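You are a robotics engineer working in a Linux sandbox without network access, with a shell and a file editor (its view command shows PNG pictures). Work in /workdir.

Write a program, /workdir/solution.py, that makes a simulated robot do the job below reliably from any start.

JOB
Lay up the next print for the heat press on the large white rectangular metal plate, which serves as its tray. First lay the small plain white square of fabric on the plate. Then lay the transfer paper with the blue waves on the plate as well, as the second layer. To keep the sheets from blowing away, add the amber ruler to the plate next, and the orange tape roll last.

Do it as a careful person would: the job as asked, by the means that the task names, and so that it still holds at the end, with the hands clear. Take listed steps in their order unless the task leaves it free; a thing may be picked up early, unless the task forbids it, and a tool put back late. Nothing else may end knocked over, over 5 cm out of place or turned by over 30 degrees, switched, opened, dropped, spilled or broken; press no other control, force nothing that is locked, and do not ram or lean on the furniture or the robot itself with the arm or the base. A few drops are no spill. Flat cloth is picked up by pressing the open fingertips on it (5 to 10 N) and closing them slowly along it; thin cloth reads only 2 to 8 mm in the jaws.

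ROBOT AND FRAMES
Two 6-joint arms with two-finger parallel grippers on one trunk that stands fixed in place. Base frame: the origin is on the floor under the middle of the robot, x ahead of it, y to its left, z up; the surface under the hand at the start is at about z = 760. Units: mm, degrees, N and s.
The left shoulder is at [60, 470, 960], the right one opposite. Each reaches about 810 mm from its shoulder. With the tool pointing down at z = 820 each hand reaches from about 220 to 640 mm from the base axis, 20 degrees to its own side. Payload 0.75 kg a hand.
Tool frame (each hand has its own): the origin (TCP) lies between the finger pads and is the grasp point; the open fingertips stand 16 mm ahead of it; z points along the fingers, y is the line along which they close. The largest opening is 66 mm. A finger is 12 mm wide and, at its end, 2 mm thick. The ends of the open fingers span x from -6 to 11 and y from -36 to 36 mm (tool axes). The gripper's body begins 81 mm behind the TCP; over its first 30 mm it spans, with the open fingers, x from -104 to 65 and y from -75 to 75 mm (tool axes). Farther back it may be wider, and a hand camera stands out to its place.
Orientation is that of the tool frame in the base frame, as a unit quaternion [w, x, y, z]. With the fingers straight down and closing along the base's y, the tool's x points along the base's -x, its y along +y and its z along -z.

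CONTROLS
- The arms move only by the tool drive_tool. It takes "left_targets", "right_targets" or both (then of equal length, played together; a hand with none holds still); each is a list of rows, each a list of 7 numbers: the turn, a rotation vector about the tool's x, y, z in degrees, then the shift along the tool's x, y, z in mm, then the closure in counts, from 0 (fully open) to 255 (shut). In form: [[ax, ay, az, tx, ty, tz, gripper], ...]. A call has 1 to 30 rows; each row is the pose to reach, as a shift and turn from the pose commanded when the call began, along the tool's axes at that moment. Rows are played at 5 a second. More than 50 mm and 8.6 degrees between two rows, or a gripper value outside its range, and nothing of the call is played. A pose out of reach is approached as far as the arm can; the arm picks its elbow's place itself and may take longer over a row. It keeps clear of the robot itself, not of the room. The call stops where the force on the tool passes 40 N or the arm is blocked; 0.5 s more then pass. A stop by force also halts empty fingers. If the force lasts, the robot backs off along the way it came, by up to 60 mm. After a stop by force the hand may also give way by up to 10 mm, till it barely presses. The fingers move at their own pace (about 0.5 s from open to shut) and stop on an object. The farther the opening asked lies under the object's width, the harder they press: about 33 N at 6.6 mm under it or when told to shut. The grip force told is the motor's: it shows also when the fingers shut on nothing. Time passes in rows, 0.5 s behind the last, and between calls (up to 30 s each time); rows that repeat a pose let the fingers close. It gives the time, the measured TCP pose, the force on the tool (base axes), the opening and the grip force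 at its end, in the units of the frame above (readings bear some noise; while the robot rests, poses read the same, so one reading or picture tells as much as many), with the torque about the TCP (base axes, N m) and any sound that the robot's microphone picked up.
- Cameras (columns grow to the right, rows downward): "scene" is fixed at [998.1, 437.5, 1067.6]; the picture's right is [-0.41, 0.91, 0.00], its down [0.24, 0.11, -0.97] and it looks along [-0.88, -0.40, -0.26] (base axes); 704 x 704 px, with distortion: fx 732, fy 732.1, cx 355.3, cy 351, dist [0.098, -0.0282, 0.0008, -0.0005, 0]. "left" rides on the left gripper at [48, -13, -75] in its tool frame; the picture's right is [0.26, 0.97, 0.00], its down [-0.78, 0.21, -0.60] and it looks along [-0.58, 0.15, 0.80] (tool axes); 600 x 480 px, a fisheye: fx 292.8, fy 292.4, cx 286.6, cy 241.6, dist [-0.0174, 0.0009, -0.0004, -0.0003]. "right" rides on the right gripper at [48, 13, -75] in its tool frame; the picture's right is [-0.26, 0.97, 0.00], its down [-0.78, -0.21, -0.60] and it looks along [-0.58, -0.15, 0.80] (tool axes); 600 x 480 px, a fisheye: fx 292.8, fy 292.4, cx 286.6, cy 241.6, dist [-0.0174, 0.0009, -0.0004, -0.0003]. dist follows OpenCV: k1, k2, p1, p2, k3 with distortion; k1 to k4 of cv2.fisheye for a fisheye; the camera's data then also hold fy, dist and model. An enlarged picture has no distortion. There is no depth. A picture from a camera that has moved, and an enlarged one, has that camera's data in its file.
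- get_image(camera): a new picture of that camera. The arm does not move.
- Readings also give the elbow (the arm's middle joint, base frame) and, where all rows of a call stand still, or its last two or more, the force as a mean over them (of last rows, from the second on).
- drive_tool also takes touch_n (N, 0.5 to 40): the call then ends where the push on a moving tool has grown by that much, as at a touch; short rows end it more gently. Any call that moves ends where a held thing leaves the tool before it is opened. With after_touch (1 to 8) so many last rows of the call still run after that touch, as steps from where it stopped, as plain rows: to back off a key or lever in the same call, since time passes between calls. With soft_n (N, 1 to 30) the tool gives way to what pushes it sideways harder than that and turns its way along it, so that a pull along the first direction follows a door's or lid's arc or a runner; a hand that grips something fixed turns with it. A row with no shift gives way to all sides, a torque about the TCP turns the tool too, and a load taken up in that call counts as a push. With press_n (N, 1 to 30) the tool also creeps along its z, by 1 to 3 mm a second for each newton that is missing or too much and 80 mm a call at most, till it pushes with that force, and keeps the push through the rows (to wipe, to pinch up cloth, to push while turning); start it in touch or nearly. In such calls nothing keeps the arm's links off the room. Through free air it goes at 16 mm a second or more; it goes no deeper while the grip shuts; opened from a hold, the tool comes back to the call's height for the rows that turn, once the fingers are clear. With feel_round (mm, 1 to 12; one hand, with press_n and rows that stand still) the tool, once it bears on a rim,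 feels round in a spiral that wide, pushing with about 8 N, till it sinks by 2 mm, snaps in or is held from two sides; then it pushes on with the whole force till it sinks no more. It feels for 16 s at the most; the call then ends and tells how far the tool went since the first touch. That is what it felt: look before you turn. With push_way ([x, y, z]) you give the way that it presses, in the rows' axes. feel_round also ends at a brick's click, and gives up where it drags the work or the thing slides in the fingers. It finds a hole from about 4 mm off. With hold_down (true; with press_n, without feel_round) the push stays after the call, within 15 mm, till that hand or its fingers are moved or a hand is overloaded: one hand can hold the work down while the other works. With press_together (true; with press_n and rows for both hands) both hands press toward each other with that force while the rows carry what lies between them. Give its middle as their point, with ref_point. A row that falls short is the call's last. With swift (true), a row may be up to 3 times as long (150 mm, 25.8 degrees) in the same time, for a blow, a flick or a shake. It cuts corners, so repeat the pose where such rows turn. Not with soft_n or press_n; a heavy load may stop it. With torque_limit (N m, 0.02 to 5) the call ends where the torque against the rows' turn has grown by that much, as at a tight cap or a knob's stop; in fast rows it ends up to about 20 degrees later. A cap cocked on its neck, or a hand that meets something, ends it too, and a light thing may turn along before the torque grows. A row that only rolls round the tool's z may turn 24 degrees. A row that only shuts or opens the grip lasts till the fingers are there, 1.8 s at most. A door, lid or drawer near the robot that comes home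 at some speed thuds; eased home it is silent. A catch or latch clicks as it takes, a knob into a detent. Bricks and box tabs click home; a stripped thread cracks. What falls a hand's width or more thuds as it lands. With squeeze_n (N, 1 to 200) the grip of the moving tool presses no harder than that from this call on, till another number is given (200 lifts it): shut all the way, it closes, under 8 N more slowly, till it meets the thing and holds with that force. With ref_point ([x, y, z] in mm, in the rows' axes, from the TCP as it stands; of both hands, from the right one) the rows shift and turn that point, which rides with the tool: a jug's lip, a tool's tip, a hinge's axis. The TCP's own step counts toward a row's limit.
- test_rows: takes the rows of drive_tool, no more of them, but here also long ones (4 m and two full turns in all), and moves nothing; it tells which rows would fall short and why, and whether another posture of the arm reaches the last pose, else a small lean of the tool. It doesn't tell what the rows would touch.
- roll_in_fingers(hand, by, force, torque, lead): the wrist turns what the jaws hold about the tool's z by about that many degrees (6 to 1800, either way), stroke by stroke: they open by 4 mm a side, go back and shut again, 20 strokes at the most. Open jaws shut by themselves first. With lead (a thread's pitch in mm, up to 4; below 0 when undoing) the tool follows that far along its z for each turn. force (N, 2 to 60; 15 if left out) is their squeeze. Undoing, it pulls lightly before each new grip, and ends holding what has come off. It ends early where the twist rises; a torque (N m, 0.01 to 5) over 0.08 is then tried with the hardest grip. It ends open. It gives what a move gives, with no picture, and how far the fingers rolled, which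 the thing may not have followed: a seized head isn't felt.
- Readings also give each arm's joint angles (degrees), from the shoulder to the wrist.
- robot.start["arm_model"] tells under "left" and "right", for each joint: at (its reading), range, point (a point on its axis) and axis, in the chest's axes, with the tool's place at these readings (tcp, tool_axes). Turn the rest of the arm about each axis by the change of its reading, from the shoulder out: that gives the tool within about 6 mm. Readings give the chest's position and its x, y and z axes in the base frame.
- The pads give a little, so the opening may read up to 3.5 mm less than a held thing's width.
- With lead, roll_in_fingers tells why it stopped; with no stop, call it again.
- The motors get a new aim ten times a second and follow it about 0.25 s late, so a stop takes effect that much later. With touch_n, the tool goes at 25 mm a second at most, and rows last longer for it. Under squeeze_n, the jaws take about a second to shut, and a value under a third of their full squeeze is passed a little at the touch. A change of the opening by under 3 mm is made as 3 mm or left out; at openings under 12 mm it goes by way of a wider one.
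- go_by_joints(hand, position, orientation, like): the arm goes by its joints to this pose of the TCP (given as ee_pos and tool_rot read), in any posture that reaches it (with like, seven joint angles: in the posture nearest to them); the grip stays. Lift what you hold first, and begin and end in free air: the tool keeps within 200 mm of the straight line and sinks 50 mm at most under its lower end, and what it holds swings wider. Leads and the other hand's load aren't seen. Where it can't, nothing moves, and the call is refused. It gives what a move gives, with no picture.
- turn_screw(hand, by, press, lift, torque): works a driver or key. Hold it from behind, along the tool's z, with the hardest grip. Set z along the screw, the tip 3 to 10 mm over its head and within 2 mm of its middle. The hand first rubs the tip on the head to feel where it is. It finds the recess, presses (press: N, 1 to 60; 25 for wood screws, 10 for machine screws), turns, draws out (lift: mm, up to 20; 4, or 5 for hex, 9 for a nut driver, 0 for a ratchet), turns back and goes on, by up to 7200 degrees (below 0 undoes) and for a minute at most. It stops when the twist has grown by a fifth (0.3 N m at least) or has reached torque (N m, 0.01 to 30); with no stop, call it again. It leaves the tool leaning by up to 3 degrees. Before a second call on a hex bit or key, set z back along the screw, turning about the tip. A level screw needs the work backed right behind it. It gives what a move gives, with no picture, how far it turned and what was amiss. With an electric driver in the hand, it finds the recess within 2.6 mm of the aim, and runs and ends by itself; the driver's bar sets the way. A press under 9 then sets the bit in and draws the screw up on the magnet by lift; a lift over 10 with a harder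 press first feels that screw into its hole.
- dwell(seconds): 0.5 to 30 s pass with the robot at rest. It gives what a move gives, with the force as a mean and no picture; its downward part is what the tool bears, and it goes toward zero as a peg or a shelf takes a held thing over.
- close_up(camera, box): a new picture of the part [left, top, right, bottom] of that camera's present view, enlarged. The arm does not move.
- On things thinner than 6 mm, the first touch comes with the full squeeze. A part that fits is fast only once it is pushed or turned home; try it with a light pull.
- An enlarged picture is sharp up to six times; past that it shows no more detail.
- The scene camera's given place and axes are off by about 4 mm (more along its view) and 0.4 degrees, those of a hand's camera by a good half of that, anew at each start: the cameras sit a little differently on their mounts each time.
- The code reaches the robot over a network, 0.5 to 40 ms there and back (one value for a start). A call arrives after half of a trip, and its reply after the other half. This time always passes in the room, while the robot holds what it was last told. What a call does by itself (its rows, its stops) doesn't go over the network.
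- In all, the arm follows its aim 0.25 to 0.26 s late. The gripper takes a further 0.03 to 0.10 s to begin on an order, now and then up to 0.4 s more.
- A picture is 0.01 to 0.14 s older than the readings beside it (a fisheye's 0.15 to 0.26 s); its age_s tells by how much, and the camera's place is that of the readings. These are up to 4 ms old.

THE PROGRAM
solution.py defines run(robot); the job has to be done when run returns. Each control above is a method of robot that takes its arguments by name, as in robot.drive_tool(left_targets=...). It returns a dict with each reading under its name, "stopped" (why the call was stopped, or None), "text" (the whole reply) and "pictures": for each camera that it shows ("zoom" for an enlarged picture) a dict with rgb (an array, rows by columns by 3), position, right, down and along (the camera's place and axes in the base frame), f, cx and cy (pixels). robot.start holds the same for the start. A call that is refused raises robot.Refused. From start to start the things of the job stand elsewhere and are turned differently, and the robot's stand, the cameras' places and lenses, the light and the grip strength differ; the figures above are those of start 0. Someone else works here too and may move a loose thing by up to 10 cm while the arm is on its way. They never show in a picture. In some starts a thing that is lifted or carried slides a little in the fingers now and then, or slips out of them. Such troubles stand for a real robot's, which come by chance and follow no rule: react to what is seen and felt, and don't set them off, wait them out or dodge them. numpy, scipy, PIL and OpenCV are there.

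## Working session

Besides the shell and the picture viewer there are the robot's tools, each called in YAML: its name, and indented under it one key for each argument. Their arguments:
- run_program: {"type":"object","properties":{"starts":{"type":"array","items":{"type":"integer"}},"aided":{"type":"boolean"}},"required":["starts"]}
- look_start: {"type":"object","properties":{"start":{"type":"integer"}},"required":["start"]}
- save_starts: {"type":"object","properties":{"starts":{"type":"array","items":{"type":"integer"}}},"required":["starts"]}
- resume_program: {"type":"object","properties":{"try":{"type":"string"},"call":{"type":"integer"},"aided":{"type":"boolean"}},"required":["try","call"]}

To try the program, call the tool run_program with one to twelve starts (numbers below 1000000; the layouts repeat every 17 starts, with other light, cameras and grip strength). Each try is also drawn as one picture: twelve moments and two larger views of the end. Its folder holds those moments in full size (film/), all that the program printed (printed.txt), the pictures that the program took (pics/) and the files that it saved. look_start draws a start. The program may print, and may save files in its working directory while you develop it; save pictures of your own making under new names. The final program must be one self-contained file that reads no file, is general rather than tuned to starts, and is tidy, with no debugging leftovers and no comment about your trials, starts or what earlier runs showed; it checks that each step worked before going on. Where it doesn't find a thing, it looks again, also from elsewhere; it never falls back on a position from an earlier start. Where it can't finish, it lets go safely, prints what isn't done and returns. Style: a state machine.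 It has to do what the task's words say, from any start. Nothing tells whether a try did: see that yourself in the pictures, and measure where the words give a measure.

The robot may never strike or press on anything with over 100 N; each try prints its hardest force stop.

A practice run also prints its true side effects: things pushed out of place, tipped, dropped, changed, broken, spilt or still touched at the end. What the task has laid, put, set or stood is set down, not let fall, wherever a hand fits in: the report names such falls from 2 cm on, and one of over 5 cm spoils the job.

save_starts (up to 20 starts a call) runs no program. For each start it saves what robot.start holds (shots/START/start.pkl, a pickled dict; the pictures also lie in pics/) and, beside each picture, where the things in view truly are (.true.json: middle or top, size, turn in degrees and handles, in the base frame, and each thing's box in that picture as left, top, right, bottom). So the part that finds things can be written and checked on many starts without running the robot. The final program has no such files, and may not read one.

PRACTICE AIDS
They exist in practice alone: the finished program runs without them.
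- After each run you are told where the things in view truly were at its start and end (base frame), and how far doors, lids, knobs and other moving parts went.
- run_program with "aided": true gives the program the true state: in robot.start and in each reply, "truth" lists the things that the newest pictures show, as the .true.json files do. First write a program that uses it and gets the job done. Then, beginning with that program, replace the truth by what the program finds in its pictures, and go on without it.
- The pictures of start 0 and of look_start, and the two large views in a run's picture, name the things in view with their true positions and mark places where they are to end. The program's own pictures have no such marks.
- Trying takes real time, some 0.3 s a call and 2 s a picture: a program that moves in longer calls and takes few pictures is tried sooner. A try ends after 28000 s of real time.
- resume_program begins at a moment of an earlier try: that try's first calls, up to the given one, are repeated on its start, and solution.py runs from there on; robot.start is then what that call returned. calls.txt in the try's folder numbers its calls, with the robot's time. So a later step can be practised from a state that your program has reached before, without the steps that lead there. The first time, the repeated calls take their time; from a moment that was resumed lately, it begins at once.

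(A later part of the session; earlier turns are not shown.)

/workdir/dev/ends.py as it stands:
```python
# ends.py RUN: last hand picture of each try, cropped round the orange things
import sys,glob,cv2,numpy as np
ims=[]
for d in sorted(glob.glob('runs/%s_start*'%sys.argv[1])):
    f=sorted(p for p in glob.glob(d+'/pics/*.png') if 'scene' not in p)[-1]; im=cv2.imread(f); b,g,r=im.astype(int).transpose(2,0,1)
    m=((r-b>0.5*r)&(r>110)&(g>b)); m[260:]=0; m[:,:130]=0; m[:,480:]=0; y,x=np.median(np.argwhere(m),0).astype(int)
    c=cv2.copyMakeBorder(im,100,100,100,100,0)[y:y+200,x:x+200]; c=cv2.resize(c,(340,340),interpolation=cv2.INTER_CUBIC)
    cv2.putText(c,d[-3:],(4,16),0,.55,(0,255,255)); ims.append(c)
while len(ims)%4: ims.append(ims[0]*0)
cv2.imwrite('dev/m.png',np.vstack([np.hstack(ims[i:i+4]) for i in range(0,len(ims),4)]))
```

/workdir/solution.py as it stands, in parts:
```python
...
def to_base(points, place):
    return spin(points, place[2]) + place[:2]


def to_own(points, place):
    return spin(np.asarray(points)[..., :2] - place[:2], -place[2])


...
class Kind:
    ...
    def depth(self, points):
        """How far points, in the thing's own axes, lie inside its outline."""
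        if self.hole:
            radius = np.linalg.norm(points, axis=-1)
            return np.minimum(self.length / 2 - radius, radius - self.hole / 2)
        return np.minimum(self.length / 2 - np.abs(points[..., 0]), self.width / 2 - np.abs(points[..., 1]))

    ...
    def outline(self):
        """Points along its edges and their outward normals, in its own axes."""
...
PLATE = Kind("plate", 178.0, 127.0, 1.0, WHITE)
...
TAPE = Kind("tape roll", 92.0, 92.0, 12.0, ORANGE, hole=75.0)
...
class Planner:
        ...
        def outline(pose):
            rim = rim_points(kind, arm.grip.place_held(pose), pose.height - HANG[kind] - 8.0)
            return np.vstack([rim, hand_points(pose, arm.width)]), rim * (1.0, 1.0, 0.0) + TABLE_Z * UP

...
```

View /workdir/dev/m.png

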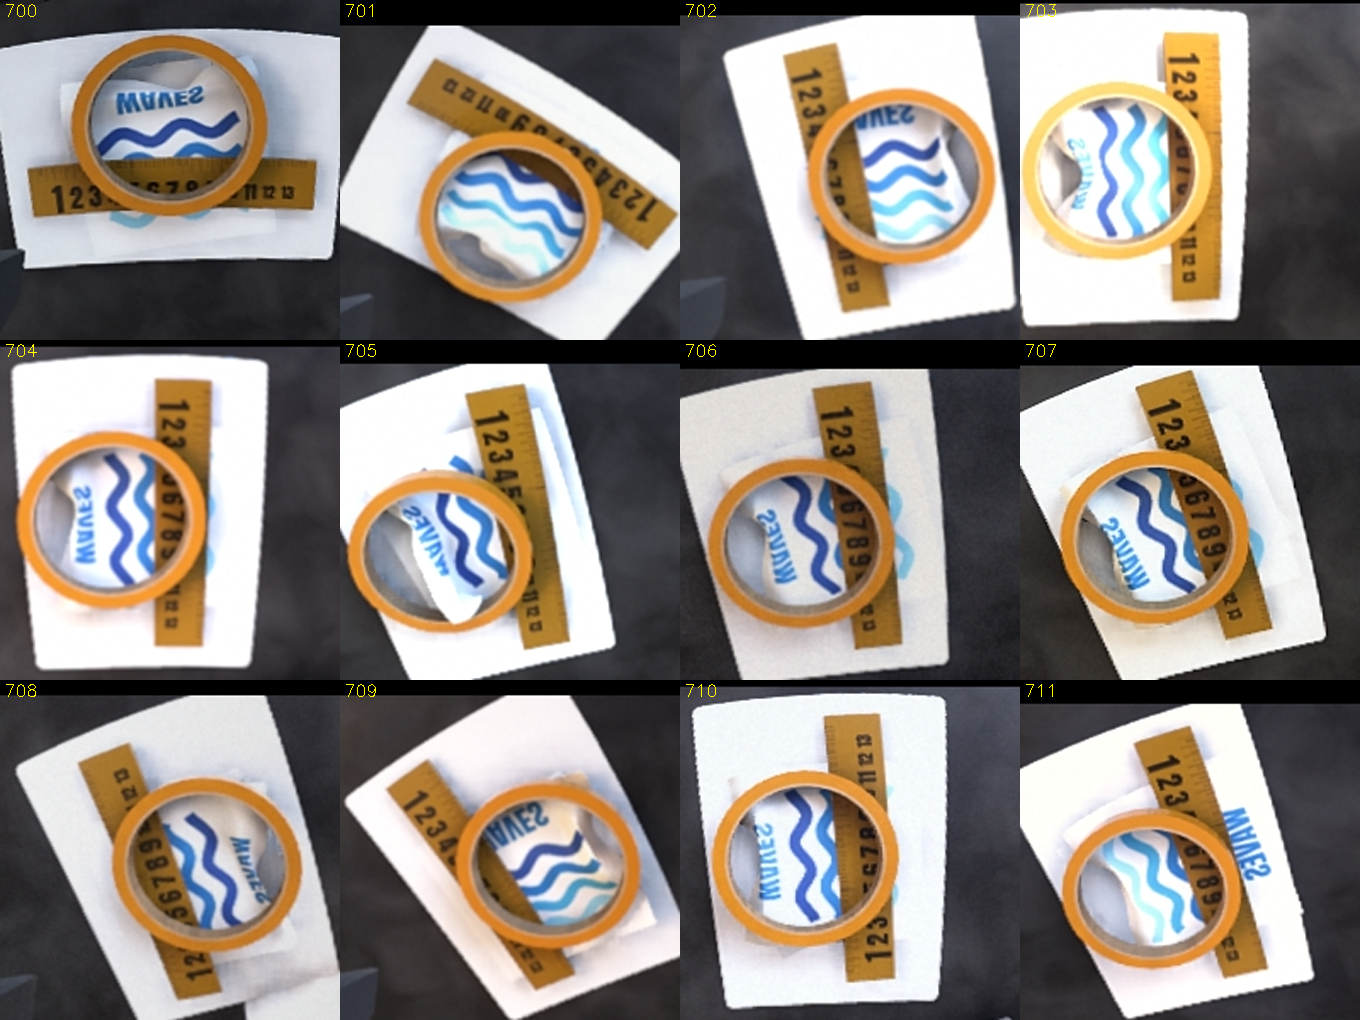

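run_program:
  starts: [712,713,714,715,716,717,718,719,720,721,722,723]

```text
start 712: the program ran to its end; ended at 217 s after 122 calls; force stops 0; side effects: none; picture: runs/046_start712/film.png
truly, at the start (base frame, mm): blank fabric patch middle [440.0, -140.0, 761.0], its own corners [[397.0, -98.0, 761.0], [403.0, -188.0, 761.0], [483.0, -182.0, 761.0], [477.0, -92.0, 761.0]], 100% lying open; blank photo plate middle [320.0, 19.0, 761.0], turned 162.0 degrees; wave transfer middle [320.0, -140.0, 760.0], its own corners [[275.0, -86.0, 760.0], [266.0, -186.0, 760.0], [365.0, -194.0, 760.0], [374.0, -95.0, 760.0]], 100% lying open; amber ruler middle [447.0, 232.0, 761.0], turned -178.0 degrees; heat tape roll middle [250.0, 270.0, 766.0], turned -6.0 degrees; lint roller middle [523.0, 112.0, 786.0], turned -86.0 degrees; sticky roll middle [526.0, 58.0, 786.0], turned to 0.0 degrees (shut 0.0, open 360.0); flower transfer middle [570.0, 420.0, 760.0], its own corners [[515.0, 464.0, 760.0], [526.0, 365.0, 760.0], [625.0, 375.0, 760.0], [615.0, 475.0, 760.0]], 100% lying open
truly, at the end (base frame, mm): blank fabric patch middle [320.0, 22.0, 762.0], its own corners [[266.0, -3.0, 764.0], [352.0, -28.0, 762.0], [374.0, 49.0, 762.0], [287.0, 73.0, 762.0]], 100% lying open; blank photo plate middle [320.0, 19.0, 761.0], turned 162.0 degrees; wave transfer middle [320.0, 19.0, 764.0], its own corners [[291.0, 80.0, 761.0], [258.0, -6.0, 761.0], [348.0, -46.0, 763.0], [384.0, 48.0, 763.0]], 100% lying open; amber ruler middle [336.0, 13.0, 764.0], turned 73.0 degrees; heat tape roll middle [308.0, 22.0, 775.0], turned 0.0 degrees; flower transfer middle [570.0, 420.0, 760.0], its own corners [[515.0, 464.0, 760.0], [526.0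, 365.0, 760.0], [625.0, 375.0, 760.0], [615.0, 475.0, 760.0]], 100% lying open; lint roller middle [523.0, 111.0, 786.0], turned -86.0 degrees
truly, parts that move: sticky roll turns from 0 (shut) to 360 (open) degrees: 0 at the start, 0 to 0 on the way, -0 at the end
The print is laid up.

start 713: the program ran to its end; ended at 323 s after 171 calls; force stops 0; side effects: none; picture: runs/046_start713/film.png
truly, at the start (base frame, mm): blank fabric patch middle [490.0, -140.0, 761.0], its own corners [[447.0, -98.0, 761.0], [453.0, -188.0, 761.0], [533.0, -182.0, 761.0], [527.0, -92.0, 761.0]], 100% lying open; blank photo plate middle [297.0, 29.0, 761.0], turned 179.0 degrees; wave transfer middle [370.0, -140.0, 760.0], its own corners [[325.0, -86.0, 760.0], [316.0, -185.0, 760.0], [415.0, -194.0, 760.0], [424.0, -95.0, 760.0]], 100% lying open; amber ruler middle [497.0, 295.0, 761.0], turned -94.0 degrees; heat tape roll middle [371.0, 252.0, 766.0], turned -114.0 degrees; lint roller middle [573.0, 116.0, 786.0], turned -86.0 degrees; sticky roll middle [576.0, 62.0, 786.0], turned to 0.0 degrees (shut 0.0, open 360.0); flower transfer middle [620.0, 420.0, 760.0], its own corners [[565.0, 464.0, 760.0], [576.0, 365.0, 760.0], [675.0, 376.0, 760.0], [664.0, 475.0, 760.0]], 100% lying open
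truly, at the end (base frame, mm): blank fabric patch middle [297.0, 33.0, 762.0], its own corners [[246.0, 2.0, 762.0], [335.0, -13.0, 762.0], [348.0, 65.0, 762.0], [259.0, 80.0, 762.0]], 100% lying open; blank photo plate middle [297.0, 29.0, 761.0], turned 179.0 degrees; wave transfer middle [301.0, 26.0, 764.0], its own corners [[253.0, 75.0, 761.0], [249.0, -18.0, 761.0], [348.0, -25.0, 763.0], [352.0, 75.0, 763.0]], 100% lying open; amber ruler middle [318.0, 29.0, 764.0], turned -91.0 degrees; heat tape roll middle [283.0, 29.0, 774.0], turned -97.0 degrees; flower transfer middle [620.0, 420.0, 760.0], its own corners [[565.0, 464.0, 760.0], [576.0, 365.0, 760.0], [675.0, 376.0, 760.0], [664.0, 475.0, 760.0]], 100% lying open
truly, parts that move: sticky roll turns from 0 (shut) to 360 (open) degrees: 0 at the start, 0 to 0 on the way, 0 at the end
The print is laid up.

start 714: the program ran to its end; ended at 232 s after 115 calls; force stops 0; side effects: none; picture: runs/046_start714/film.png
truly, at the start (base frame, mm): blank fabric patch middle [440.0, -140.0, 761.0], its own corners [[397.0, -98.0, 761.0], [403.0, -188.0, 761.0], [483.0, -182.0, 761.0], [477.0, -92.0, 761.0]], 100% lying open; blank photo plate middle [339.0, 118.0, 761.0], turned 104.0 degrees; wave transfer middle [320.0, -140.0, 760.0], its own corners [[275.0, -86.0, 760.0], [266.0, -185.0, 760.0], [365.0, -194.0, 760.0], [374.0, -95.0, 760.0]], 100% lying open; amber ruler middle [454.0, 289.0, 761.0], turned 92.0 degrees; heat tape roll middle [335.0, 309.0, 766.0], turned -4.0 degrees; lint roller middle [523.0, 204.0, 786.0], turned -86.0 degrees; flower transfer middle [570.0, 420.0, 760.0], its own corners [[515.0, 464.0, 760.0], [526.0, 365.0, 760.0], [625.0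, 376.0, 760.0], [614.0, 475.0, 760.0]], 100% lying open; sticky roll middle [526.0, 150.0, 786.0], turned to 0.0 degrees (shut 0.0, open 360.0)
truly, at the end (base frame, mm): blank fabric patch middle [346.0, 119.0, 762.0], its own corners [[298.0, 84.0, 762.0], [387.0, 75.0, 762.0], [395.0, 154.0, 762.0], [306.0, 163.0, 762.0]], 100% lying open; blank photo plate middle [339.0, 118.0, 761.0], turned 104.0 degrees; wave transfer middle [336.0, 117.0, 764.0], its own corners [[312.0, 56.0, 761.0], [397.0, 87.0, 761.0], [366.0, 181.0, 763.0], [272.0, 144.0, 762.0]], 100% lying open; amber ruler middle [332.0, 141.0, 764.0], turned -165.0 degrees; heat tape roll middle [340.0, 106.0, 775.0], turned -46.0 degrees; flower transfer middle [570.0, 420.0, 760.0], its own corners [[515.0, 464.0, 760.0], [526.0, 365.0, 760.0], [625.0, 376.0, 760.0], [614.0, 475.0, 760.0]], 100% lying open; lint roller middle [523.0, 204.0, 786.0], turned -86.0 degrees; sticky roll middle [526.0, 150.0, 786.0], turned to 0.0 degrees (shut 0.0, open 360.0)
truly, parts that move: sticky roll turns from 0 (shut) to 360 (open) degrees: 0 at the start, 0 to 0 on the way, 0 at the end
The print is laid up.

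start 715: the program ran to its end; ended at 220 s after 117 calls; force stops 0; side effects: none; picture: runs/046_start715/film.png
truly, at the start (base frame, mm): blank fabric patch middle [490.0, -40.0, 761.0], its own corners [[447.0, 2.0, 761.0], [453.0, -88.0, 761.0], [533.0, -82.0, 761.0], [527.0, 8.0, 761.0]], 100% lying open; blank photo plate middle [401.0, 129.0, 761.0], turned 114.0 degrees; wave transfer middle [370.0, -40.0, 760.0], its own corners [[325.0, 14.0, 760.0], [316.0, -86.0, 760.0], [415.0, -94.0, 760.0], [424.0, 5.0, 760.0]], 100% lying open; amber ruler middle [435.0, 509.0, 761.0], turned -166.0 degrees; heat tape roll middle [356.0, 376.0, 766.0], turned -86.0 degrees; lint roller middle [573.0, 322.0, 786.0], turned -86.0 degrees; sticky roll middle [576.0, 268.0, 786.0], turned to 0.0 degrees (shut 0.0, open 360.0); flower transfer middle [620.0, 520.0, 760.0], its own corners [[565.0, 564.0, 760.0], [576.0, 465.0, 760.0], [675.0, 475.0, 760.0], [665.0, 575.0, 760.0]], 100% lying open
truly, at the end (base frame, mm): blank fabric patch middle [409.0, 128.0, 762.0], its own corners [[350.0, 122.0, 762.0], [421.0, 69.0, 762.0], [469.0, 133.0, 762.0], [396.0, 186.0, 762.0]], 100% lying open; blank photo plate middle [401.0, 129.0, 761.0], turned 114.0 degrees; wave transfer middle [396.0, 129.0, 764.0], its own corners [[381.0, 63.0, 761.0], [459.0, 106.0, 761.0], [417.0, 196.0, 762.0], [329.0, 147.0, 761.0]], 99% lying open; amber ruler middle [389.0, 151.0, 765.0], turned -157.0 degrees; heat tape roll middle [407.0, 118.0, 775.0], turned -123.0 degrees; lint roller middle [573.0, 322.0, 786.0], turned -86.0 degrees; flower transfer middle [620.0, 520.0, 760.0], its own corners [[565.0, 564.0, 760.0], [576.0, 465.0, 760.0],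 [675.0, 475.0, 760.0], [665.0, 575.0, 760.0]], 100% lying open; sticky roll middle [576.0, 268.0, 786.0], turned to 0.0 degrees (shut 0.0, open 360.0)
truly, parts that move: sticky roll turns from 0 (shut) to 360 (open) degrees: 0 at the start, 0 to 0 on the way, 0 at the end
The print is laid up.

start 716: the program ran to its end; ended at 223 s after 115 calls; force stops 0; side effects: none; picture: runs/046_start716/film.png
truly, at the start (base frame, mm): blank fabric patch middle [490.0, -90.0, 761.0], its own corners [[447.0, -48.0, 761.0], [453.0, -138.0, 761.0], [533.0, -132.0, 761.0], [527.0, -42.0, 761.0]], 100% lying open; blank photo plate middle [512.0, 50.0, 761.0], turned -90.0 degrees; wave transfer middle [370.0, -90.0, 760.0], its own corners [[325.0, -36.0, 760.0], [316.0, -136.0, 760.0], [415.0, -144.0, 760.0], [424.0, -45.0, 760.0]], 100% lying open; amber ruler middle [582.0, 220.0, 761.0], turned -90.0 degrees; heat tape roll middle [489.0, 180.0, 766.0], turned 37.0 degrees; lint roller middle [685.0, 110.0, 786.0], turned -86.0 degrees; sticky roll middle [688.0, 56.0, 786.0], turned to 0.0 degrees (shut 0.0, open 360.0); flower transfer middle [620.0, 470.0, 760.0], its own corners [[565.0, 514.0, 760.0], [576.0, 415.0, 760.0], [675.0, 425.0, 760.0], [665.0, 525.0, 760.0]], 100% lying open
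truly, at the end (base frame, mm): blank fabric patch middle [519.0, 49.0, 762.0], its own corners [[463.0, 69.0, 762.0], [505.0, -10.0, 762.0], [575.0, 29.0, 762.0], [532.0, 107.0, 762.0]], 100% lying open; blank photo plate middle [512.0, 50.0, 761.0], turned -90.0 degrees; wave transfer middle [508.0, 52.0, 764.0], its own corners [[463.0, 2.0, 761.0], [555.0, 3.0, 761.0], [557.0, 102.0, 763.0], [457.0, 100.0, 763.0]], 100% lying open; amber ruler middle [511.0, 69.0, 765.0], turned 2.0 degrees; heat tape roll middle [511.0, 36.0, 776.0], turned -22.0 degrees; flower transfer middle [620.0, 470.0, 760.0], its own corners [[565.0, 514.0, 760.0], [576.0, 415.0, 760.0], [675.0, 425.0, 760.0], [665.0, 525.0, 760.0]], 100% lying open
truly, parts that move: sticky roll turns from 0 (shut) to 360 (open) degrees: 0 at the start, 0 to 0 on the way, 0 at the end
The print is laid up.

start 717: the program ran to its end; ended at 221 s after 111 calls; force stops 0; side effects: none; picture: runs/046_start717/film.png
truly, at the start (base frame, mm): blank fabric patch middle [490.0, -40.0, 761.0], its own corners [[447.0, 2.0, 761.0], [453.0, -88.0, 761.0], [533.0, -82.0, 761.0], [527.0, 8.0, 761.0]], 100% lying open; blank photo plate middle [346.0, 215.0, 761.0], turned -11.0 degrees; wave transfer middle [370.0, -40.0, 760.0], its own corners [[325.0, 14.0, 760.0], [316.0, -86.0, 760.0], [415.0, -94.0, 760.0], [424.0, 5.0, 760.0]], 100% lying open; amber ruler middle [438.0, 559.0, 761.0], turned -124.0 degrees; heat tape roll middle [332.0, 423.0, 766.0], turned -46.0 degrees; lint roller middle [573.0, 329.0, 786.0], turned -86.0 degrees; sticky roll middle [576.0, 275.0, 786.0], turned to 0.0 degrees (shut 0.0, open 360.0); flower transfer middle [620.0, 520.0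, 760.0], its own corners [[565.0, 564.0, 760.0], [576.0, 465.0, 760.0], [675.0, 475.0, 760.0], [665.0, 575.0, 760.0]], 100% lying open
truly, at the end (base frame, mm): blank fabric patch middle [345.0, 219.0, 762.0], its own corners [[298.0, 182.0, 762.0], [387.0, 176.0, 762.0], [392.0, 256.0, 762.0], [303.0, 261.0, 762.0]], 100% lying open; blank photo plate middle [346.0, 215.0, 761.0], turned -11.0 degrees; wave transfer middle [345.0, 217.0, 764.0], its own corners [[301.0, 268.0, 761.0], [289.0, 178.0, 761.0], [387.0, 161.0, 763.0], [399.0, 261.0, 763.0]], 100% lying open; amber ruler middle [369.0, 212.0, 765.0], turned 78.0 degrees; heat tape roll middle [333.0, 219.0, 775.0], turned -52.0 degrees; lint roller middle [573.0, 329.0, 786.0], turned -86.0 degrees; flower transfer middle [620.0, 520.0, 760.0], its own corners [[565.0, 564.0, 760.0], [576.0, 465.0, 760.0], [675.0, 475.0, 760.0], [665.0, 575.0, 760.0]], 100% lying open; sticky roll middle [576.0, 275.0, 786.0], turned to 0.0 degrees (shut 0.0, open 360.0)
truly, parts that move: sticky roll turns from 0 (shut) to 360 (open) degrees: 0 at the start, 0 to 0 on the way, 0 at the end
The print is laid up.

start 718: the program ran to its end; ended at 207 s after 116 calls; force stops 0; side effects: none; picture: runs/046_start718/film.png
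truly, at the start (base frame, mm): blank fabric patch middle [440.0, -140.0, 761.0], its own corners [[397.0, -98.0, 761.0], [403.0, -188.0, 761.0], [483.0, -182.0, 761.0], [477.0, -92.0, 761.0]], 100% lying open; blank photo plate middle [339.0, 19.0, 761.0], turned 121.0 degrees; wave transfer middle [320.0, -140.0, 760.0], its own corners [[275.0, -86.0, 760.0], [266.0, -186.0, 760.0], [365.0, -194.0, 760.0], [374.0, -95.0, 760.0]], 100% lying open; amber ruler middle [416.0, 234.0, 761.0], turned -151.0 degrees; heat tape roll middle [255.0, 268.0, 766.0], turned 37.0 degrees; lint roller middle [523.0, 106.0, 786.0], turned -86.0 degrees; sticky roll middle [526.0, 52.0, 786.0], turned to 0.0 degrees (shut 0.0, open 360.0); flower transfer middle [570.0, 420.0, 760.0], its own corners [[515.0, 464.0, 760.0], [526.0, 365.0, 760.0], [625.0, 375.0, 760.0], [615.0, 475.0, 760.0]], 100% lying open
truly, at the end (base frame, mm): blank fabric patch middle [340.0, 20.0, 762.0], its own corners [[280.0, 24.0, 762.0], [342.0, -40.0, 762.0], [400.0, 16.0, 762.0], [337.0, 80.0, 762.0]], 100% lying open; blank photo plate middle [339.0, 19.0, 761.0], turned 121.0 degrees; wave transfer middle [341.0, 21.0, 764.0], its own corners [[359.0, 89.0, 763.0], [273.0, 37.0, 763.0], [326.0, -45.0, 761.0], [405.0, 2.0, 761.0]], 100% lying open; amber ruler middle [327.0, 40.0, 765.0], turned -148.0 degrees; heat tape roll middle [346.0, 10.0, 775.0], turned 22.0 degrees; flower transfer middle [570.0, 420.0, 760.0], its own corners [[515.0, 464.0, 760.0], [526.0, 365.0, 760.0], [625.0, 375.0, 760.0], [615.0, 475.0, 760.0]], 100% lying open; lint roller middle [523.0, 106.0, 786.0], turned -86.0 degrees
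truly, parts that move: sticky roll turns from 0 (shut) to 360 (open) degrees: 0 at the start, 0 to 0 on the way, 0 at the end
The print is laid up.

start 719: the program ran to its end; ended at 207 s after 111 calls; force stops 0; side effects: none; picture: runs/046_start719/film.png
truly, at the start (base frame, mm): blank fabric patch middle [490.0, -40.0, 761.0], its own corners [[447.0, 2.0, 761.0], [453.0, -88.0, 761.0], [533.0, -82.0, 761.0], [527.0, 8.0, 761.0]], 100% lying open; blank photo plate middle [389.0, 114.0, 761.0], turned 83.0 degrees; wave transfer middle [370.0, -40.0, 760.0], its own corners [[325.0, 14.0, 760.0], [316.0, -85.0, 760.0], [415.0, -94.0, 760.0], [424.0, 5.0, 760.0]], 100% lying open; amber ruler middle [440.0, 492.0, 761.0], turned -42.0 degrees; heat tape roll middle [395.0, 283.0, 766.0], turned -12.0 degrees; lint roller middle [573.0, 247.0, 786.0], turned -86.0 degrees; sticky roll middle [576.0, 193.0, 786.0], turned to 0.0 degrees (shut 0.0, open 360.0); flower transfer middle [620.0, 520.0, 760.0], its own corners [[565.0, 564.0, 760.0], [576.0, 465.0, 760.0], [675.0, 476.0, 760.0], [664.0, 575.0, 760.0]], 100% lying open
truly, at the end (base frame, mm): blank fabric patch middle [377.0, 129.0, 762.0], its own corners [[325.0, 100.0, 762.0], [412.0, 80.0, 762.0], [429.0, 159.0, 762.0], [341.0, 176.0, 762.0]], 100% lying open; blank photo plate middle [389.0, 114.0, 761.0], turned 82.0 degrees; wave transfer middle [387.0, 114.0, 764.0], its own corners [[349.0, 169.0, 763.0], [330.0, 73.0, 761.0], [429.0, 58.0, 761.0], [438.0, 154.0, 780.0]], 100% lying open; amber ruler middle [385.0, 91.0, 764.0], turned -9.0 degrees; heat tape roll middle [386.0, 127.0, 776.0], turned -73.0 degrees; flower transfer middle [620.0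, 520.0, 760.0], its own corners [[565.0, 564.0, 760.0], [576.0, 465.0, 760.0], [675.0, 476.0, 760.0], [664.0, 575.0, 760.0]], 100% lying open; lint roller middle [573.0, 247.0, 786.0], turned -86.0 degrees; sticky roll middle [576.0, 193.0, 786.0], turned to 0.0 degrees (shut 0.0, open 360.0)
truly, parts that move: sticky roll turns from 0 (shut) to 360 (open) degrees: 0 at the start, 0 to 0 on the way, 0 at the end
The print is laid up.

start 720: the program ran to its end; ended at 242 s after 129 calls; force stops 0; side effects: none; picture: runs/046_start720/film.png
truly, at the start (base frame, mm): blank fabric patch middle [490.0, -40.0, 761.0], its own corners [[447.0, 2.0, 761.0], [453.0, -88.0, 761.0], [533.0, -82.0, 761.0], [527.0, 8.0, 761.0]], 100% lying open; blank photo plate middle [367.0, 104.0, 761.0], turned 72.0 degrees; wave transfer middle [370.0, -40.0, 760.0], its own corners [[325.0, 14.0, 760.0], [316.0, -86.0, 760.0], [415.0, -94.0, 760.0], [424.0, 5.0, 760.0]], 100% lying open; amber ruler middle [498.0, 255.0, 761.0], turned -80.0 degrees; heat tape roll middle [351.0, 292.0, 766.0], turned 173.0 degrees; lint roller middle [616.0, 160.0, 786.0], turned -86.0 degrees; sticky roll middle [619.0, 106.0, 786.0], turned to 0.0 degrees (shut 0.0, open 360.0); flower transfer middle [620.0, 520.0, 760.0], its own corners [[565.0, 564.0, 760.0], [576.0, 465.0, 760.0], [675.0, 475.0, 760.0], [665.0, 575.0, 760.0]], 100% lying open
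truly, at the end (base frame, mm): blank fabric patch middle [368.0, 111.0, 762.0], its own corners [[311.0, 93.0, 762.0], [392.0, 56.0, 762.0], [426.0, 128.0, 762.0], [344.0, 165.0, 762.0]], 100% lying open; blank photo plate middle [367.0, 104.0, 761.0], turned 72.0 degrees; wave transfer middle [357.0, 104.0, 766.0], its own corners [[310.0, 64.0, 768.0], [389.0, 47.0, 761.0], [413.0, 143.0, 766.0], [314.0, 156.0, 762.0]], 93% lying open; amber ruler middle [374.0, 129.0, 766.0], turned -17.0 degrees; heat tape roll middle [362.0, 93.0, 774.0], turned 98.0 degrees; flower transfer middle [620.0, 520.0, 760.0], its own corners [[565.0, 564.0, 760.0], [576.0, 465.0, 760.0], [675.0, 475.0, 760.0], [665.0, 575.0, 760.0]], 100% lying open
truly, parts that move: sticky roll turns from 0 (shut) to 360 (open) degrees: 0 at the start, 0 to 0 on the way, 0 at the end
The print is laid up.

start 721: the program ran to its end; ended at 211 s after 113 calls; force stops 0; side effects: none; picture: runs/046_start721/film.png
truly, at the start (base frame, mm): blank fabric patch middle [440.0, -40.0, 761.0], its own corners [[397.0, 2.0, 761.0], [403.0, -88.0, 761.0], [483.0, -82.0, 761.0], [477.0, 8.0, 761.0]], 100% lying open; blank photo plate middle [385.0, 150.0, 761.0], turned 74.0 degrees; wave transfer middle [320.0, -40.0, 760.0], its own corners [[275.0, 14.0, 760.0], [266.0, -86.0, 760.0], [365.0, -94.0, 760.0], [374.0, 5.0, 760.0]], 100% lying open; amber ruler middle [437.0, 456.0, 761.0], turned -33.0 degrees; heat tape roll middle [254.0, 387.0, 766.0], turned -177.0 degrees; flower transfer middle [570.0, 520.0, 760.0], its own corners [[515.0, 564.0, 760.0], [526.0, 465.0, 760.0], [625.0, 475.0, 760.0], [615.0, 575.0, 760.0]], 100% lying open; lint roller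 middle [523.0, 225.0, 786.0], turned -86.0 degrees; sticky roll middle [526.0, 171.0, 786.0], turned to 0.0 degrees (shut 0.0, open 360.0)
truly, at the end (base frame, mm): blank fabric patch middle [390.0, 142.0, 762.0], its own corners [[362.0, 195.0, 762.0], [340.0, 108.0, 762.0], [418.0, 88.0, 762.0], [439.0, 176.0, 762.0]], 100% lying open; blank photo plate middle [385.0, 150.0, 761.0], turned 74.0 degrees; wave transfer middle [388.0, 149.0, 764.0], its own corners [[329.0, 118.0, 761.0], [416.0, 87.0, 762.0], [451.0, 180.0, 763.0], [356.0, 211.0, 763.0]], 100% lying open; amber ruler middle [389.0, 165.0, 764.0], turned -15.0 degrees; heat tape roll middle [377.0, 139.0, 776.0], turned 91.0 degrees; flower transfer middle [570.0, 520.0, 760.0], its own corners [[515.0, 564.0, 760.0], [526.0, 465.0, 760.0], [625.0, 475.0, 760.0], [615.0, 575.0, 760.0]], 100% lying open; lint roller middle [523.0, 225.0, 786.0], turned -86.0 degrees; sticky roll middle [526.0, 171.0, 786.0], turned to 0.0 degrees (shut 0.0, open 360.0)
truly, parts that move: sticky roll turns from 0 (shut) to 360 (open) degrees: 0 at the start, 0 to 0 on the way, 0 at the end
The print is laid up.

start 722: the program ran to its end; ended at 217 s after 114 calls; force stops 0; side effects: none; picture: runs/046_start722/film.png
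truly, at the start (base frame, mm): blank fabric patch middle [440.0, -90.0, 761.0], its own corners [[397.0, -48.0, 761.0], [403.0, -138.0, 761.0], [483.0, -132.0, 761.0], [477.0, -42.0, 761.0]], 100% lying open; blank photo plate middle [431.0, 50.0, 761.0], turned -90.0 degrees; wave transfer middle [320.0, -90.0, 760.0], its own corners [[275.0, -36.0, 760.0], [266.0, -136.0, 760.0], [365.0, -144.0, 760.0], [374.0, -45.0, 760.0]], 100% lying open; amber ruler middle [501.0, 220.0, 761.0], turned -90.0 degrees; heat tape roll middle [362.0, 201.0, 766.0], turned 175.0 degrees; lint roller middle [604.0, 110.0, 786.0], turned -86.0 degrees; sticky roll middle [607.0, 56.0, 786.0], turned to 0.0 degrees (shut 0.0, open 360.0); flower transfer middle [570.0, 470.0, 760.0], its own corners [[515.0, 514.0, 760.0], [526.0, 415.0, 760.0], [625.0, 425.0, 760.0], [615.0, 525.0, 760.0]], 100% lying open
truly, at the end (base frame, mm): blank fabric patch middle [435.0, 49.0, 762.0], its own corners [[385.0, 81.0, 762.0], [408.0, -5.0, 762.0], [485.0, 16.0, 762.0], [461.0, 103.0, 762.0]], 100% lying open; blank photo plate middle [431.0, 50.0, 761.0], turned -90.0 degrees; wave transfer middle [430.0, 52.0, 764.0], its own corners [[389.0, -3.0, 763.0], [482.0, 6.0, 761.0], [475.0, 106.0, 763.0], [376.0, 96.0, 763.0]], 100% lying open; amber ruler middle [435.0, 79.0, 764.0], turned 1.0 degrees; heat tape roll middle [430.0, 35.0, 773.0], turned 124.0 degrees; flower transfer middle [570.0, 470.0, 760.0], its own corners [[515.0, 514.0, 760.0], [526.0, 415.0, 760.0], [625.0, 425.0, 760.0], [615.0, 525.0, 760.0]], 100% lying open
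truly, parts that move: sticky roll turns from 0 (shut) to 360 (open) degrees: 0 at the start, 0 to 0 on the way, 0 at the end
The print is laid up.

start 723: the program ran to its end; ended at 213 s after 118 calls; force stops 0; side effects: none; picture: runs/046_start723/film.png
truly, at the start (base frame, mm): blank fabric patch middle [440.0, -90.0, 761.0], its own corners [[397.0, -48.0, 761.0], [403.0, -138.0, 761.0], [483.0, -132.0, 761.0], [477.0, -42.0, 761.0]], 100% lying open; blank photo plate middle [439.0, 51.0, 761.0], turned 81.0 degrees; wave transfer middle [320.0, -90.0, 760.0], its own corners [[275.0, -36.0, 760.0], [266.0, -136.0, 760.0], [365.0, -144.0, 760.0], [374.0, -45.0, 760.0]], 100% lying open; amber ruler middle [425.0, 323.0, 761.0], turned 21.0 degrees; heat tape roll middle [249.0, 213.0, 766.0], turned 136.0 degrees; sticky roll middle [589.0, 56.0, 786.0], turned to 0.0 degrees (shut 0.0, open 360.0); lint roller middle [586.0, 110.0, 786.0], turned -86.0 degrees; flower transfer middle [570.0, 470.0, 760.0], its own corners [[515.0, 514.0, 760.0], [526.0, 415.0, 760.0], [625.0, 425.0, 760.0], [615.0, 525.0, 760.0]], 100% lying open
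truly, at the end (base frame, mm): blank fabric patch middle [446.0, 50.0, 762.0], its own corners [[395.0, 82.0, 762.0], [420.0, -5.0, 762.0], [496.0, 18.0, 762.0], [471.0, 104.0, 762.0]], 100% lying open; blank photo plate middle [439.0, 51.0, 761.0], turned 81.0 degrees; wave transfer middle [439.0, 49.0, 764.0], its own corners [[396.0, -2.0, 761.0], [483.0, -2.0, 761.0], [489.0, 98.0, 764.0], [388.0, 97.0, 762.0]], 99% lying open; amber ruler middle [444.0, 77.0, 765.0], turned -10.0 degrees; heat tape roll middle [438.0, 39.0, 774.0], turned 47.0 degrees; flower transfer middle [570.0, 470.0, 760.0], its own corners [[515.0, 514.0, 760.0], [526.0, 415.0, 760.0], [625.0, 425.0, 760.0], [615.0, 525.0, 760.0]], 100% lying open
truly, parts that move: sticky roll turns from 0 (shut) to 360 (open) degrees: 0 at the start, 0 to 0 on the way, 0 at the end
The print is laid up.
```

```bash
cd /workdir && python dev/ends.py 046 && cp dev/m.png dev/ends46.png; cat > dev/sheet.py <<'E'
# sheet.py RUN START [first last]: all pictures that a try took
import sys,glob,cv2,numpy as np
fs=sorted(glob.glob('runs/%s_start%s/pics/*.png'%(sys.argv[1],sys.argv[2])))
a,b=(int(x) for x in sys.argv[3:5]) if len(sys.argv)>3 else (0,999)
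ims=[]
for f in fs:
    n=f.split('/')[-1][:-4]
    if a<=int(n[:3])<=b and 'scene' not in n:
        im=cv2.resize(cv2.imread(f)[:360,60:540],(256,192),interpolation=cv2.INTER_AREA); cv2.putText(im,n,(4,14),0,.45,(0,255,255)); ims.append(im)
while len(ims)%6: ims.append(ims[0]*0)
cv2.imwrite('dev/m.png',np.vstack([np.hstack(ims[i:i+6]) for i in range(0,len(ims),6)]))
E
python dev/sheet.py 046 713; for d in runs/04[56]_start*; do echo -n "${d: -3}:$(ls $d/pics/*.png | grep -vc scene)/$(grep -c . $d/calls.txt) "; done
```

```text
700:34/119 701:32/113 702:36/124 703:32/115 704:32/108 705:32/111 706:32/112 707:32/113 708:32/112 709:32/120 710:33/112 711:32/114 712:32/122 713:51/171 714:32/115 715:32/117 716:32/115 717:32/111 718:34/116 719:32/111 720:38/129 721:34/113 722:34/114 723:34/118 
```

View /workdir/dev/ends46.png

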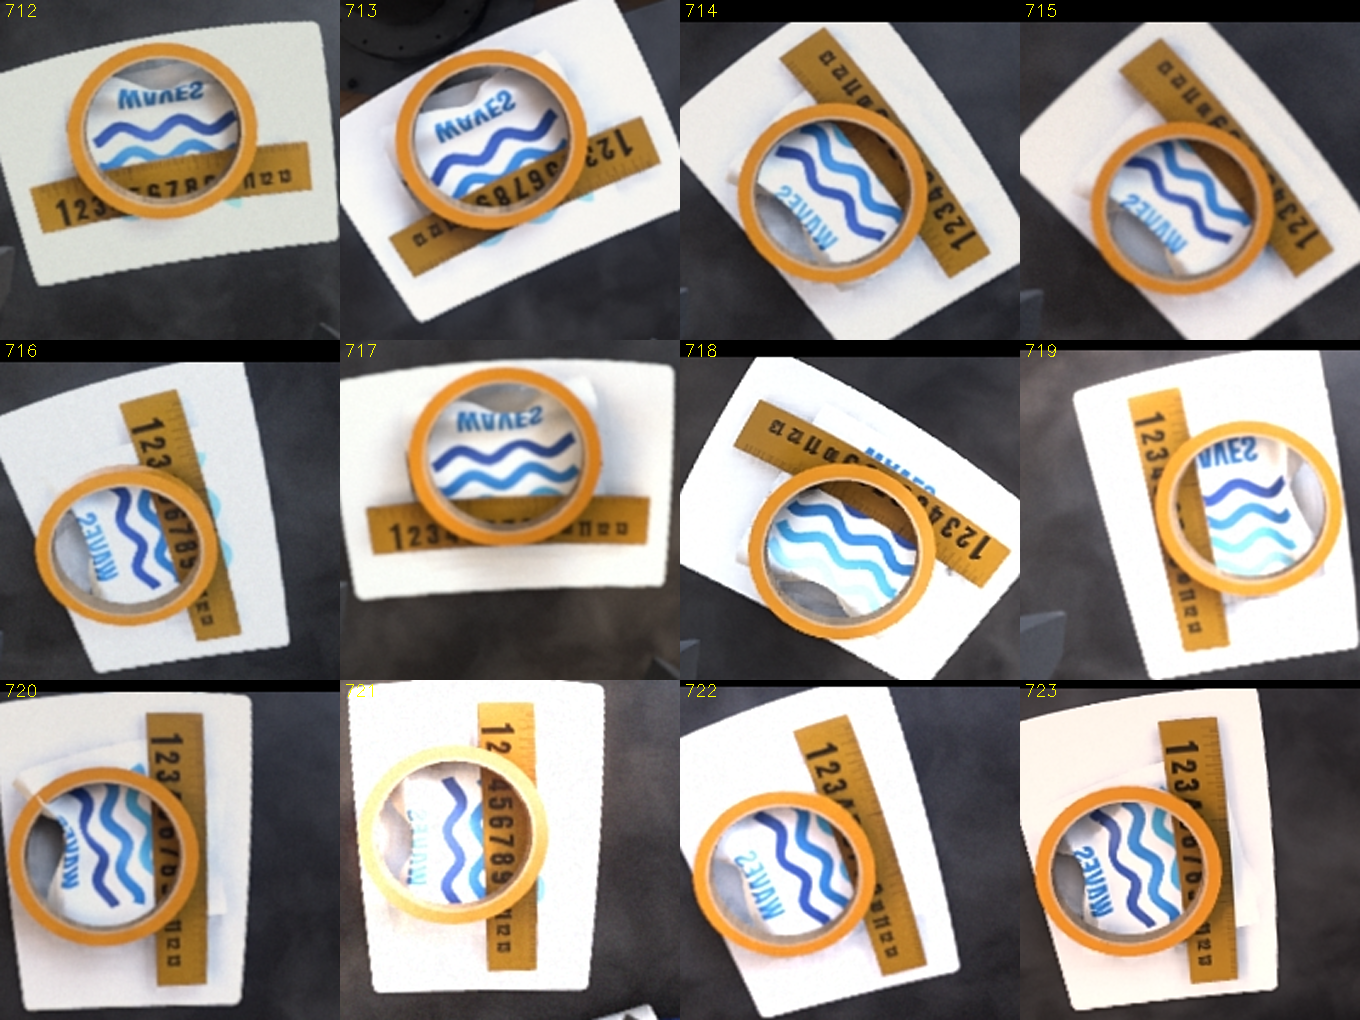

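View /workdir/dev/m.png

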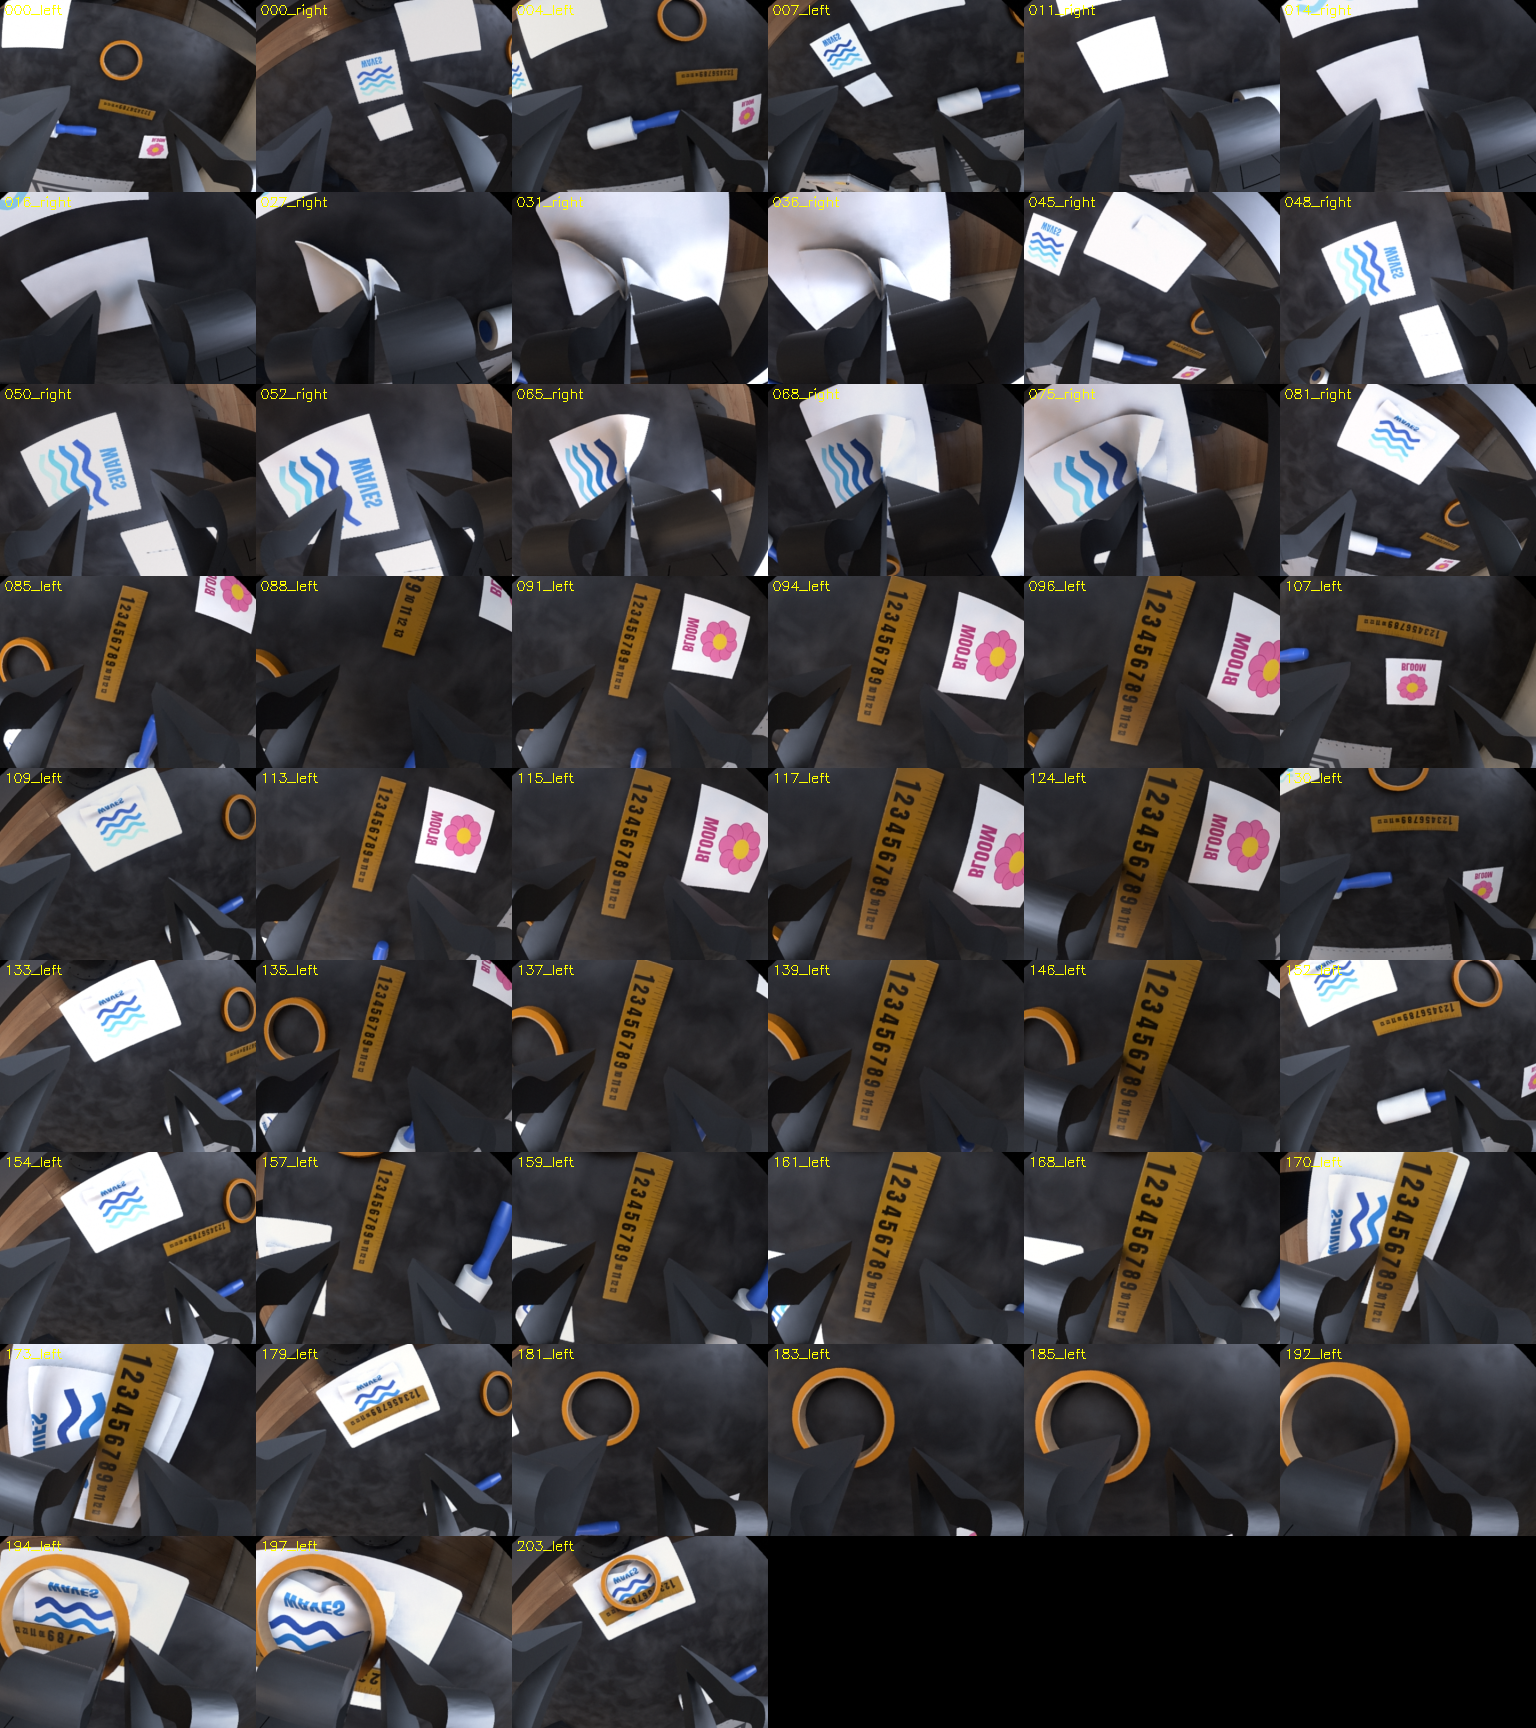

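```bash
cd /workdir && python - <<'E'
import glob,cv2,numpy as np
ims=[]
for r,s in (('045',702),('046',720)):
    fs=[f for f in sorted(glob.glob(f'runs/{r}_start{s}/pics/*.png')) if 'scene' not in f][4:]
    for f in fs:
        im=cv2.resize(cv2.imread(f)[:360,60:540],(160,120),interpolation=cv2.INTER_AREA); cv2.putText(im,'%d %s'%(s,f.split('/')[-1][:3]),(4,12),0,.4,(0,255,255)); ims.append(im)
    while len(ims)%9: ims.append(ims[0]*0)
cv2.imwrite('dev/m.png',np.vstack([np.hstack(ims[i:i+9]) for i in range(0,len(ims),9)]))
# end places of the last twelve tries: plate (x,y,turn), fabric corners, paper corners, ruler (x,y,turn), tape
D={712:((320,19,162),[(266,-3),(352,-28),(374,49),(287,73)],[(291,80),(258,-6),(348,-46),(384,48)],(336,13,73),(308,22)),
713:((297,29,179),[(246,2),(335,-13),(348,65),(259,80)],[(253,75),(249,-18),(348,-25),(352,75)],(318,29,-91),(283,29)),
714:((339,118,104),[(298,84),(387,75),(395,154),(306,163)],[(312,56),(397,87),(366,181),(272,144)],(332,141,-165),(340,106)),
715:((401,129,114),[(350,122),(421,69),(469,133),(396,186)],[(381,63),(459,106),(417,196),(329,147)],(389,151,-157),(407,118)),
716:((512,50,-90),[(463,69),(505,-10),(575,29),(532,107)],[(463,2),(555,3),(557,102),(457,100)],(511,69,2),(511,36)),
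717:((346,215,-11),[(298,182),(387,176),(392,256),(303,261)],[(301,268),(289,178),(387,161),(399,261)],(369,212,78),(333,219)),
718:((339,19,121),[(280,24),(342,-40),(400,16),(337,80)],[(359,89),(273,37),(326,-45),(405,2)],(327,40,-148),(346,10)),
719:((389,114,82),[(325,100),(412,80),(429,159),(341,176)],[(349,169),(330,73),(429,58),(438,154)],(385,91,-9),(386,127)),
720:((367,104,72),[(311,93),(392,56),(426,128),(344,165)],[(310,64),(389,47),(413,143),(314,156)],(374,129,-17),(362,93)),
721:((385,150,74),[(362,195),(340,108),(418,88),(439,176)],[(329,118),(416,87),(451,180),(356,211)],(389,165,-15),(377,139)),
722:((431,50,-90),[(385,81),(408,-5),(485,16),(461,103)],[(389,-3),(482,6),(475,106),(376,96)],(435,79,1),(430,35)),
723:((439,51,81),[(395,82),(420,-5),(496,18),(471,104)],[(396,-2),(483,-2),(489,98),(388,97)],(444,77,-10),(438,39))}
import solution as S
for s,(p,f,w,r,t) in D.items():
    pl=np.array([p[0],p[1],p[2]+90.]); m=lambda q:S.PLATE.depth(S.to_own(np.array(q,float),pl)).min()
    print(s,'margin to plate edge: fabric %.0f paper %.0f ruler %.0f tape %.0f'%(m(f),m(w),m(S.to_base(np.array([(75,14),(75,-14),(-75,14),(-75,-14)]),np.array(r,float))),m(S.to_base(S.TAPE.outline()[0],np.r_[t,0.]))))
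E
rm -rf __pycache__; md5sum solution.py runs/046_start723/solution.py runs/045_start700/solution.py
```

```text
712 margin to plate edge: fabric 15 paper 12 ruler 13 tape 5
713 margin to plate edge: fabric 13 paper 9 ruler 14 tape 4
714 margin to plate edge: fabric 10 paper 9 ruler 13 tape 6
715 margin to plate edge: fabric 1 paper 9 ruler 12 tape 5
716 margin to plate edge: fabric 4 paper 12 ruler 13 tape 4
717 margin to plate edge: fabric 13 paper 9 ruler 12 tape 4
718 margin to plate edge: fabric 10 paper 14 ruler 13 tape 6
719 margin to plate edge: fabric 9 paper 14 ruler 13 tape 5
720 margin to plate edge: fabric 13 paper 8 ruler 13 tape 5
721 margin to plate edge: fabric 11 paper 11 ruler 13 tape 5
722 margin to plate edge: fabric 8 paper 8 ruler 10 tape 3
723 margin to plate edge: fabric 5 paper 4 ruler 13 tape 5
7daec8b715c607360cfd914d519117af  solution.py
7daec8b715c607360cfd914d519117af  runs/046_start723/solution.py
7daec8b715c607360cfd914d519117af  runs/045_start700/solution.py
```

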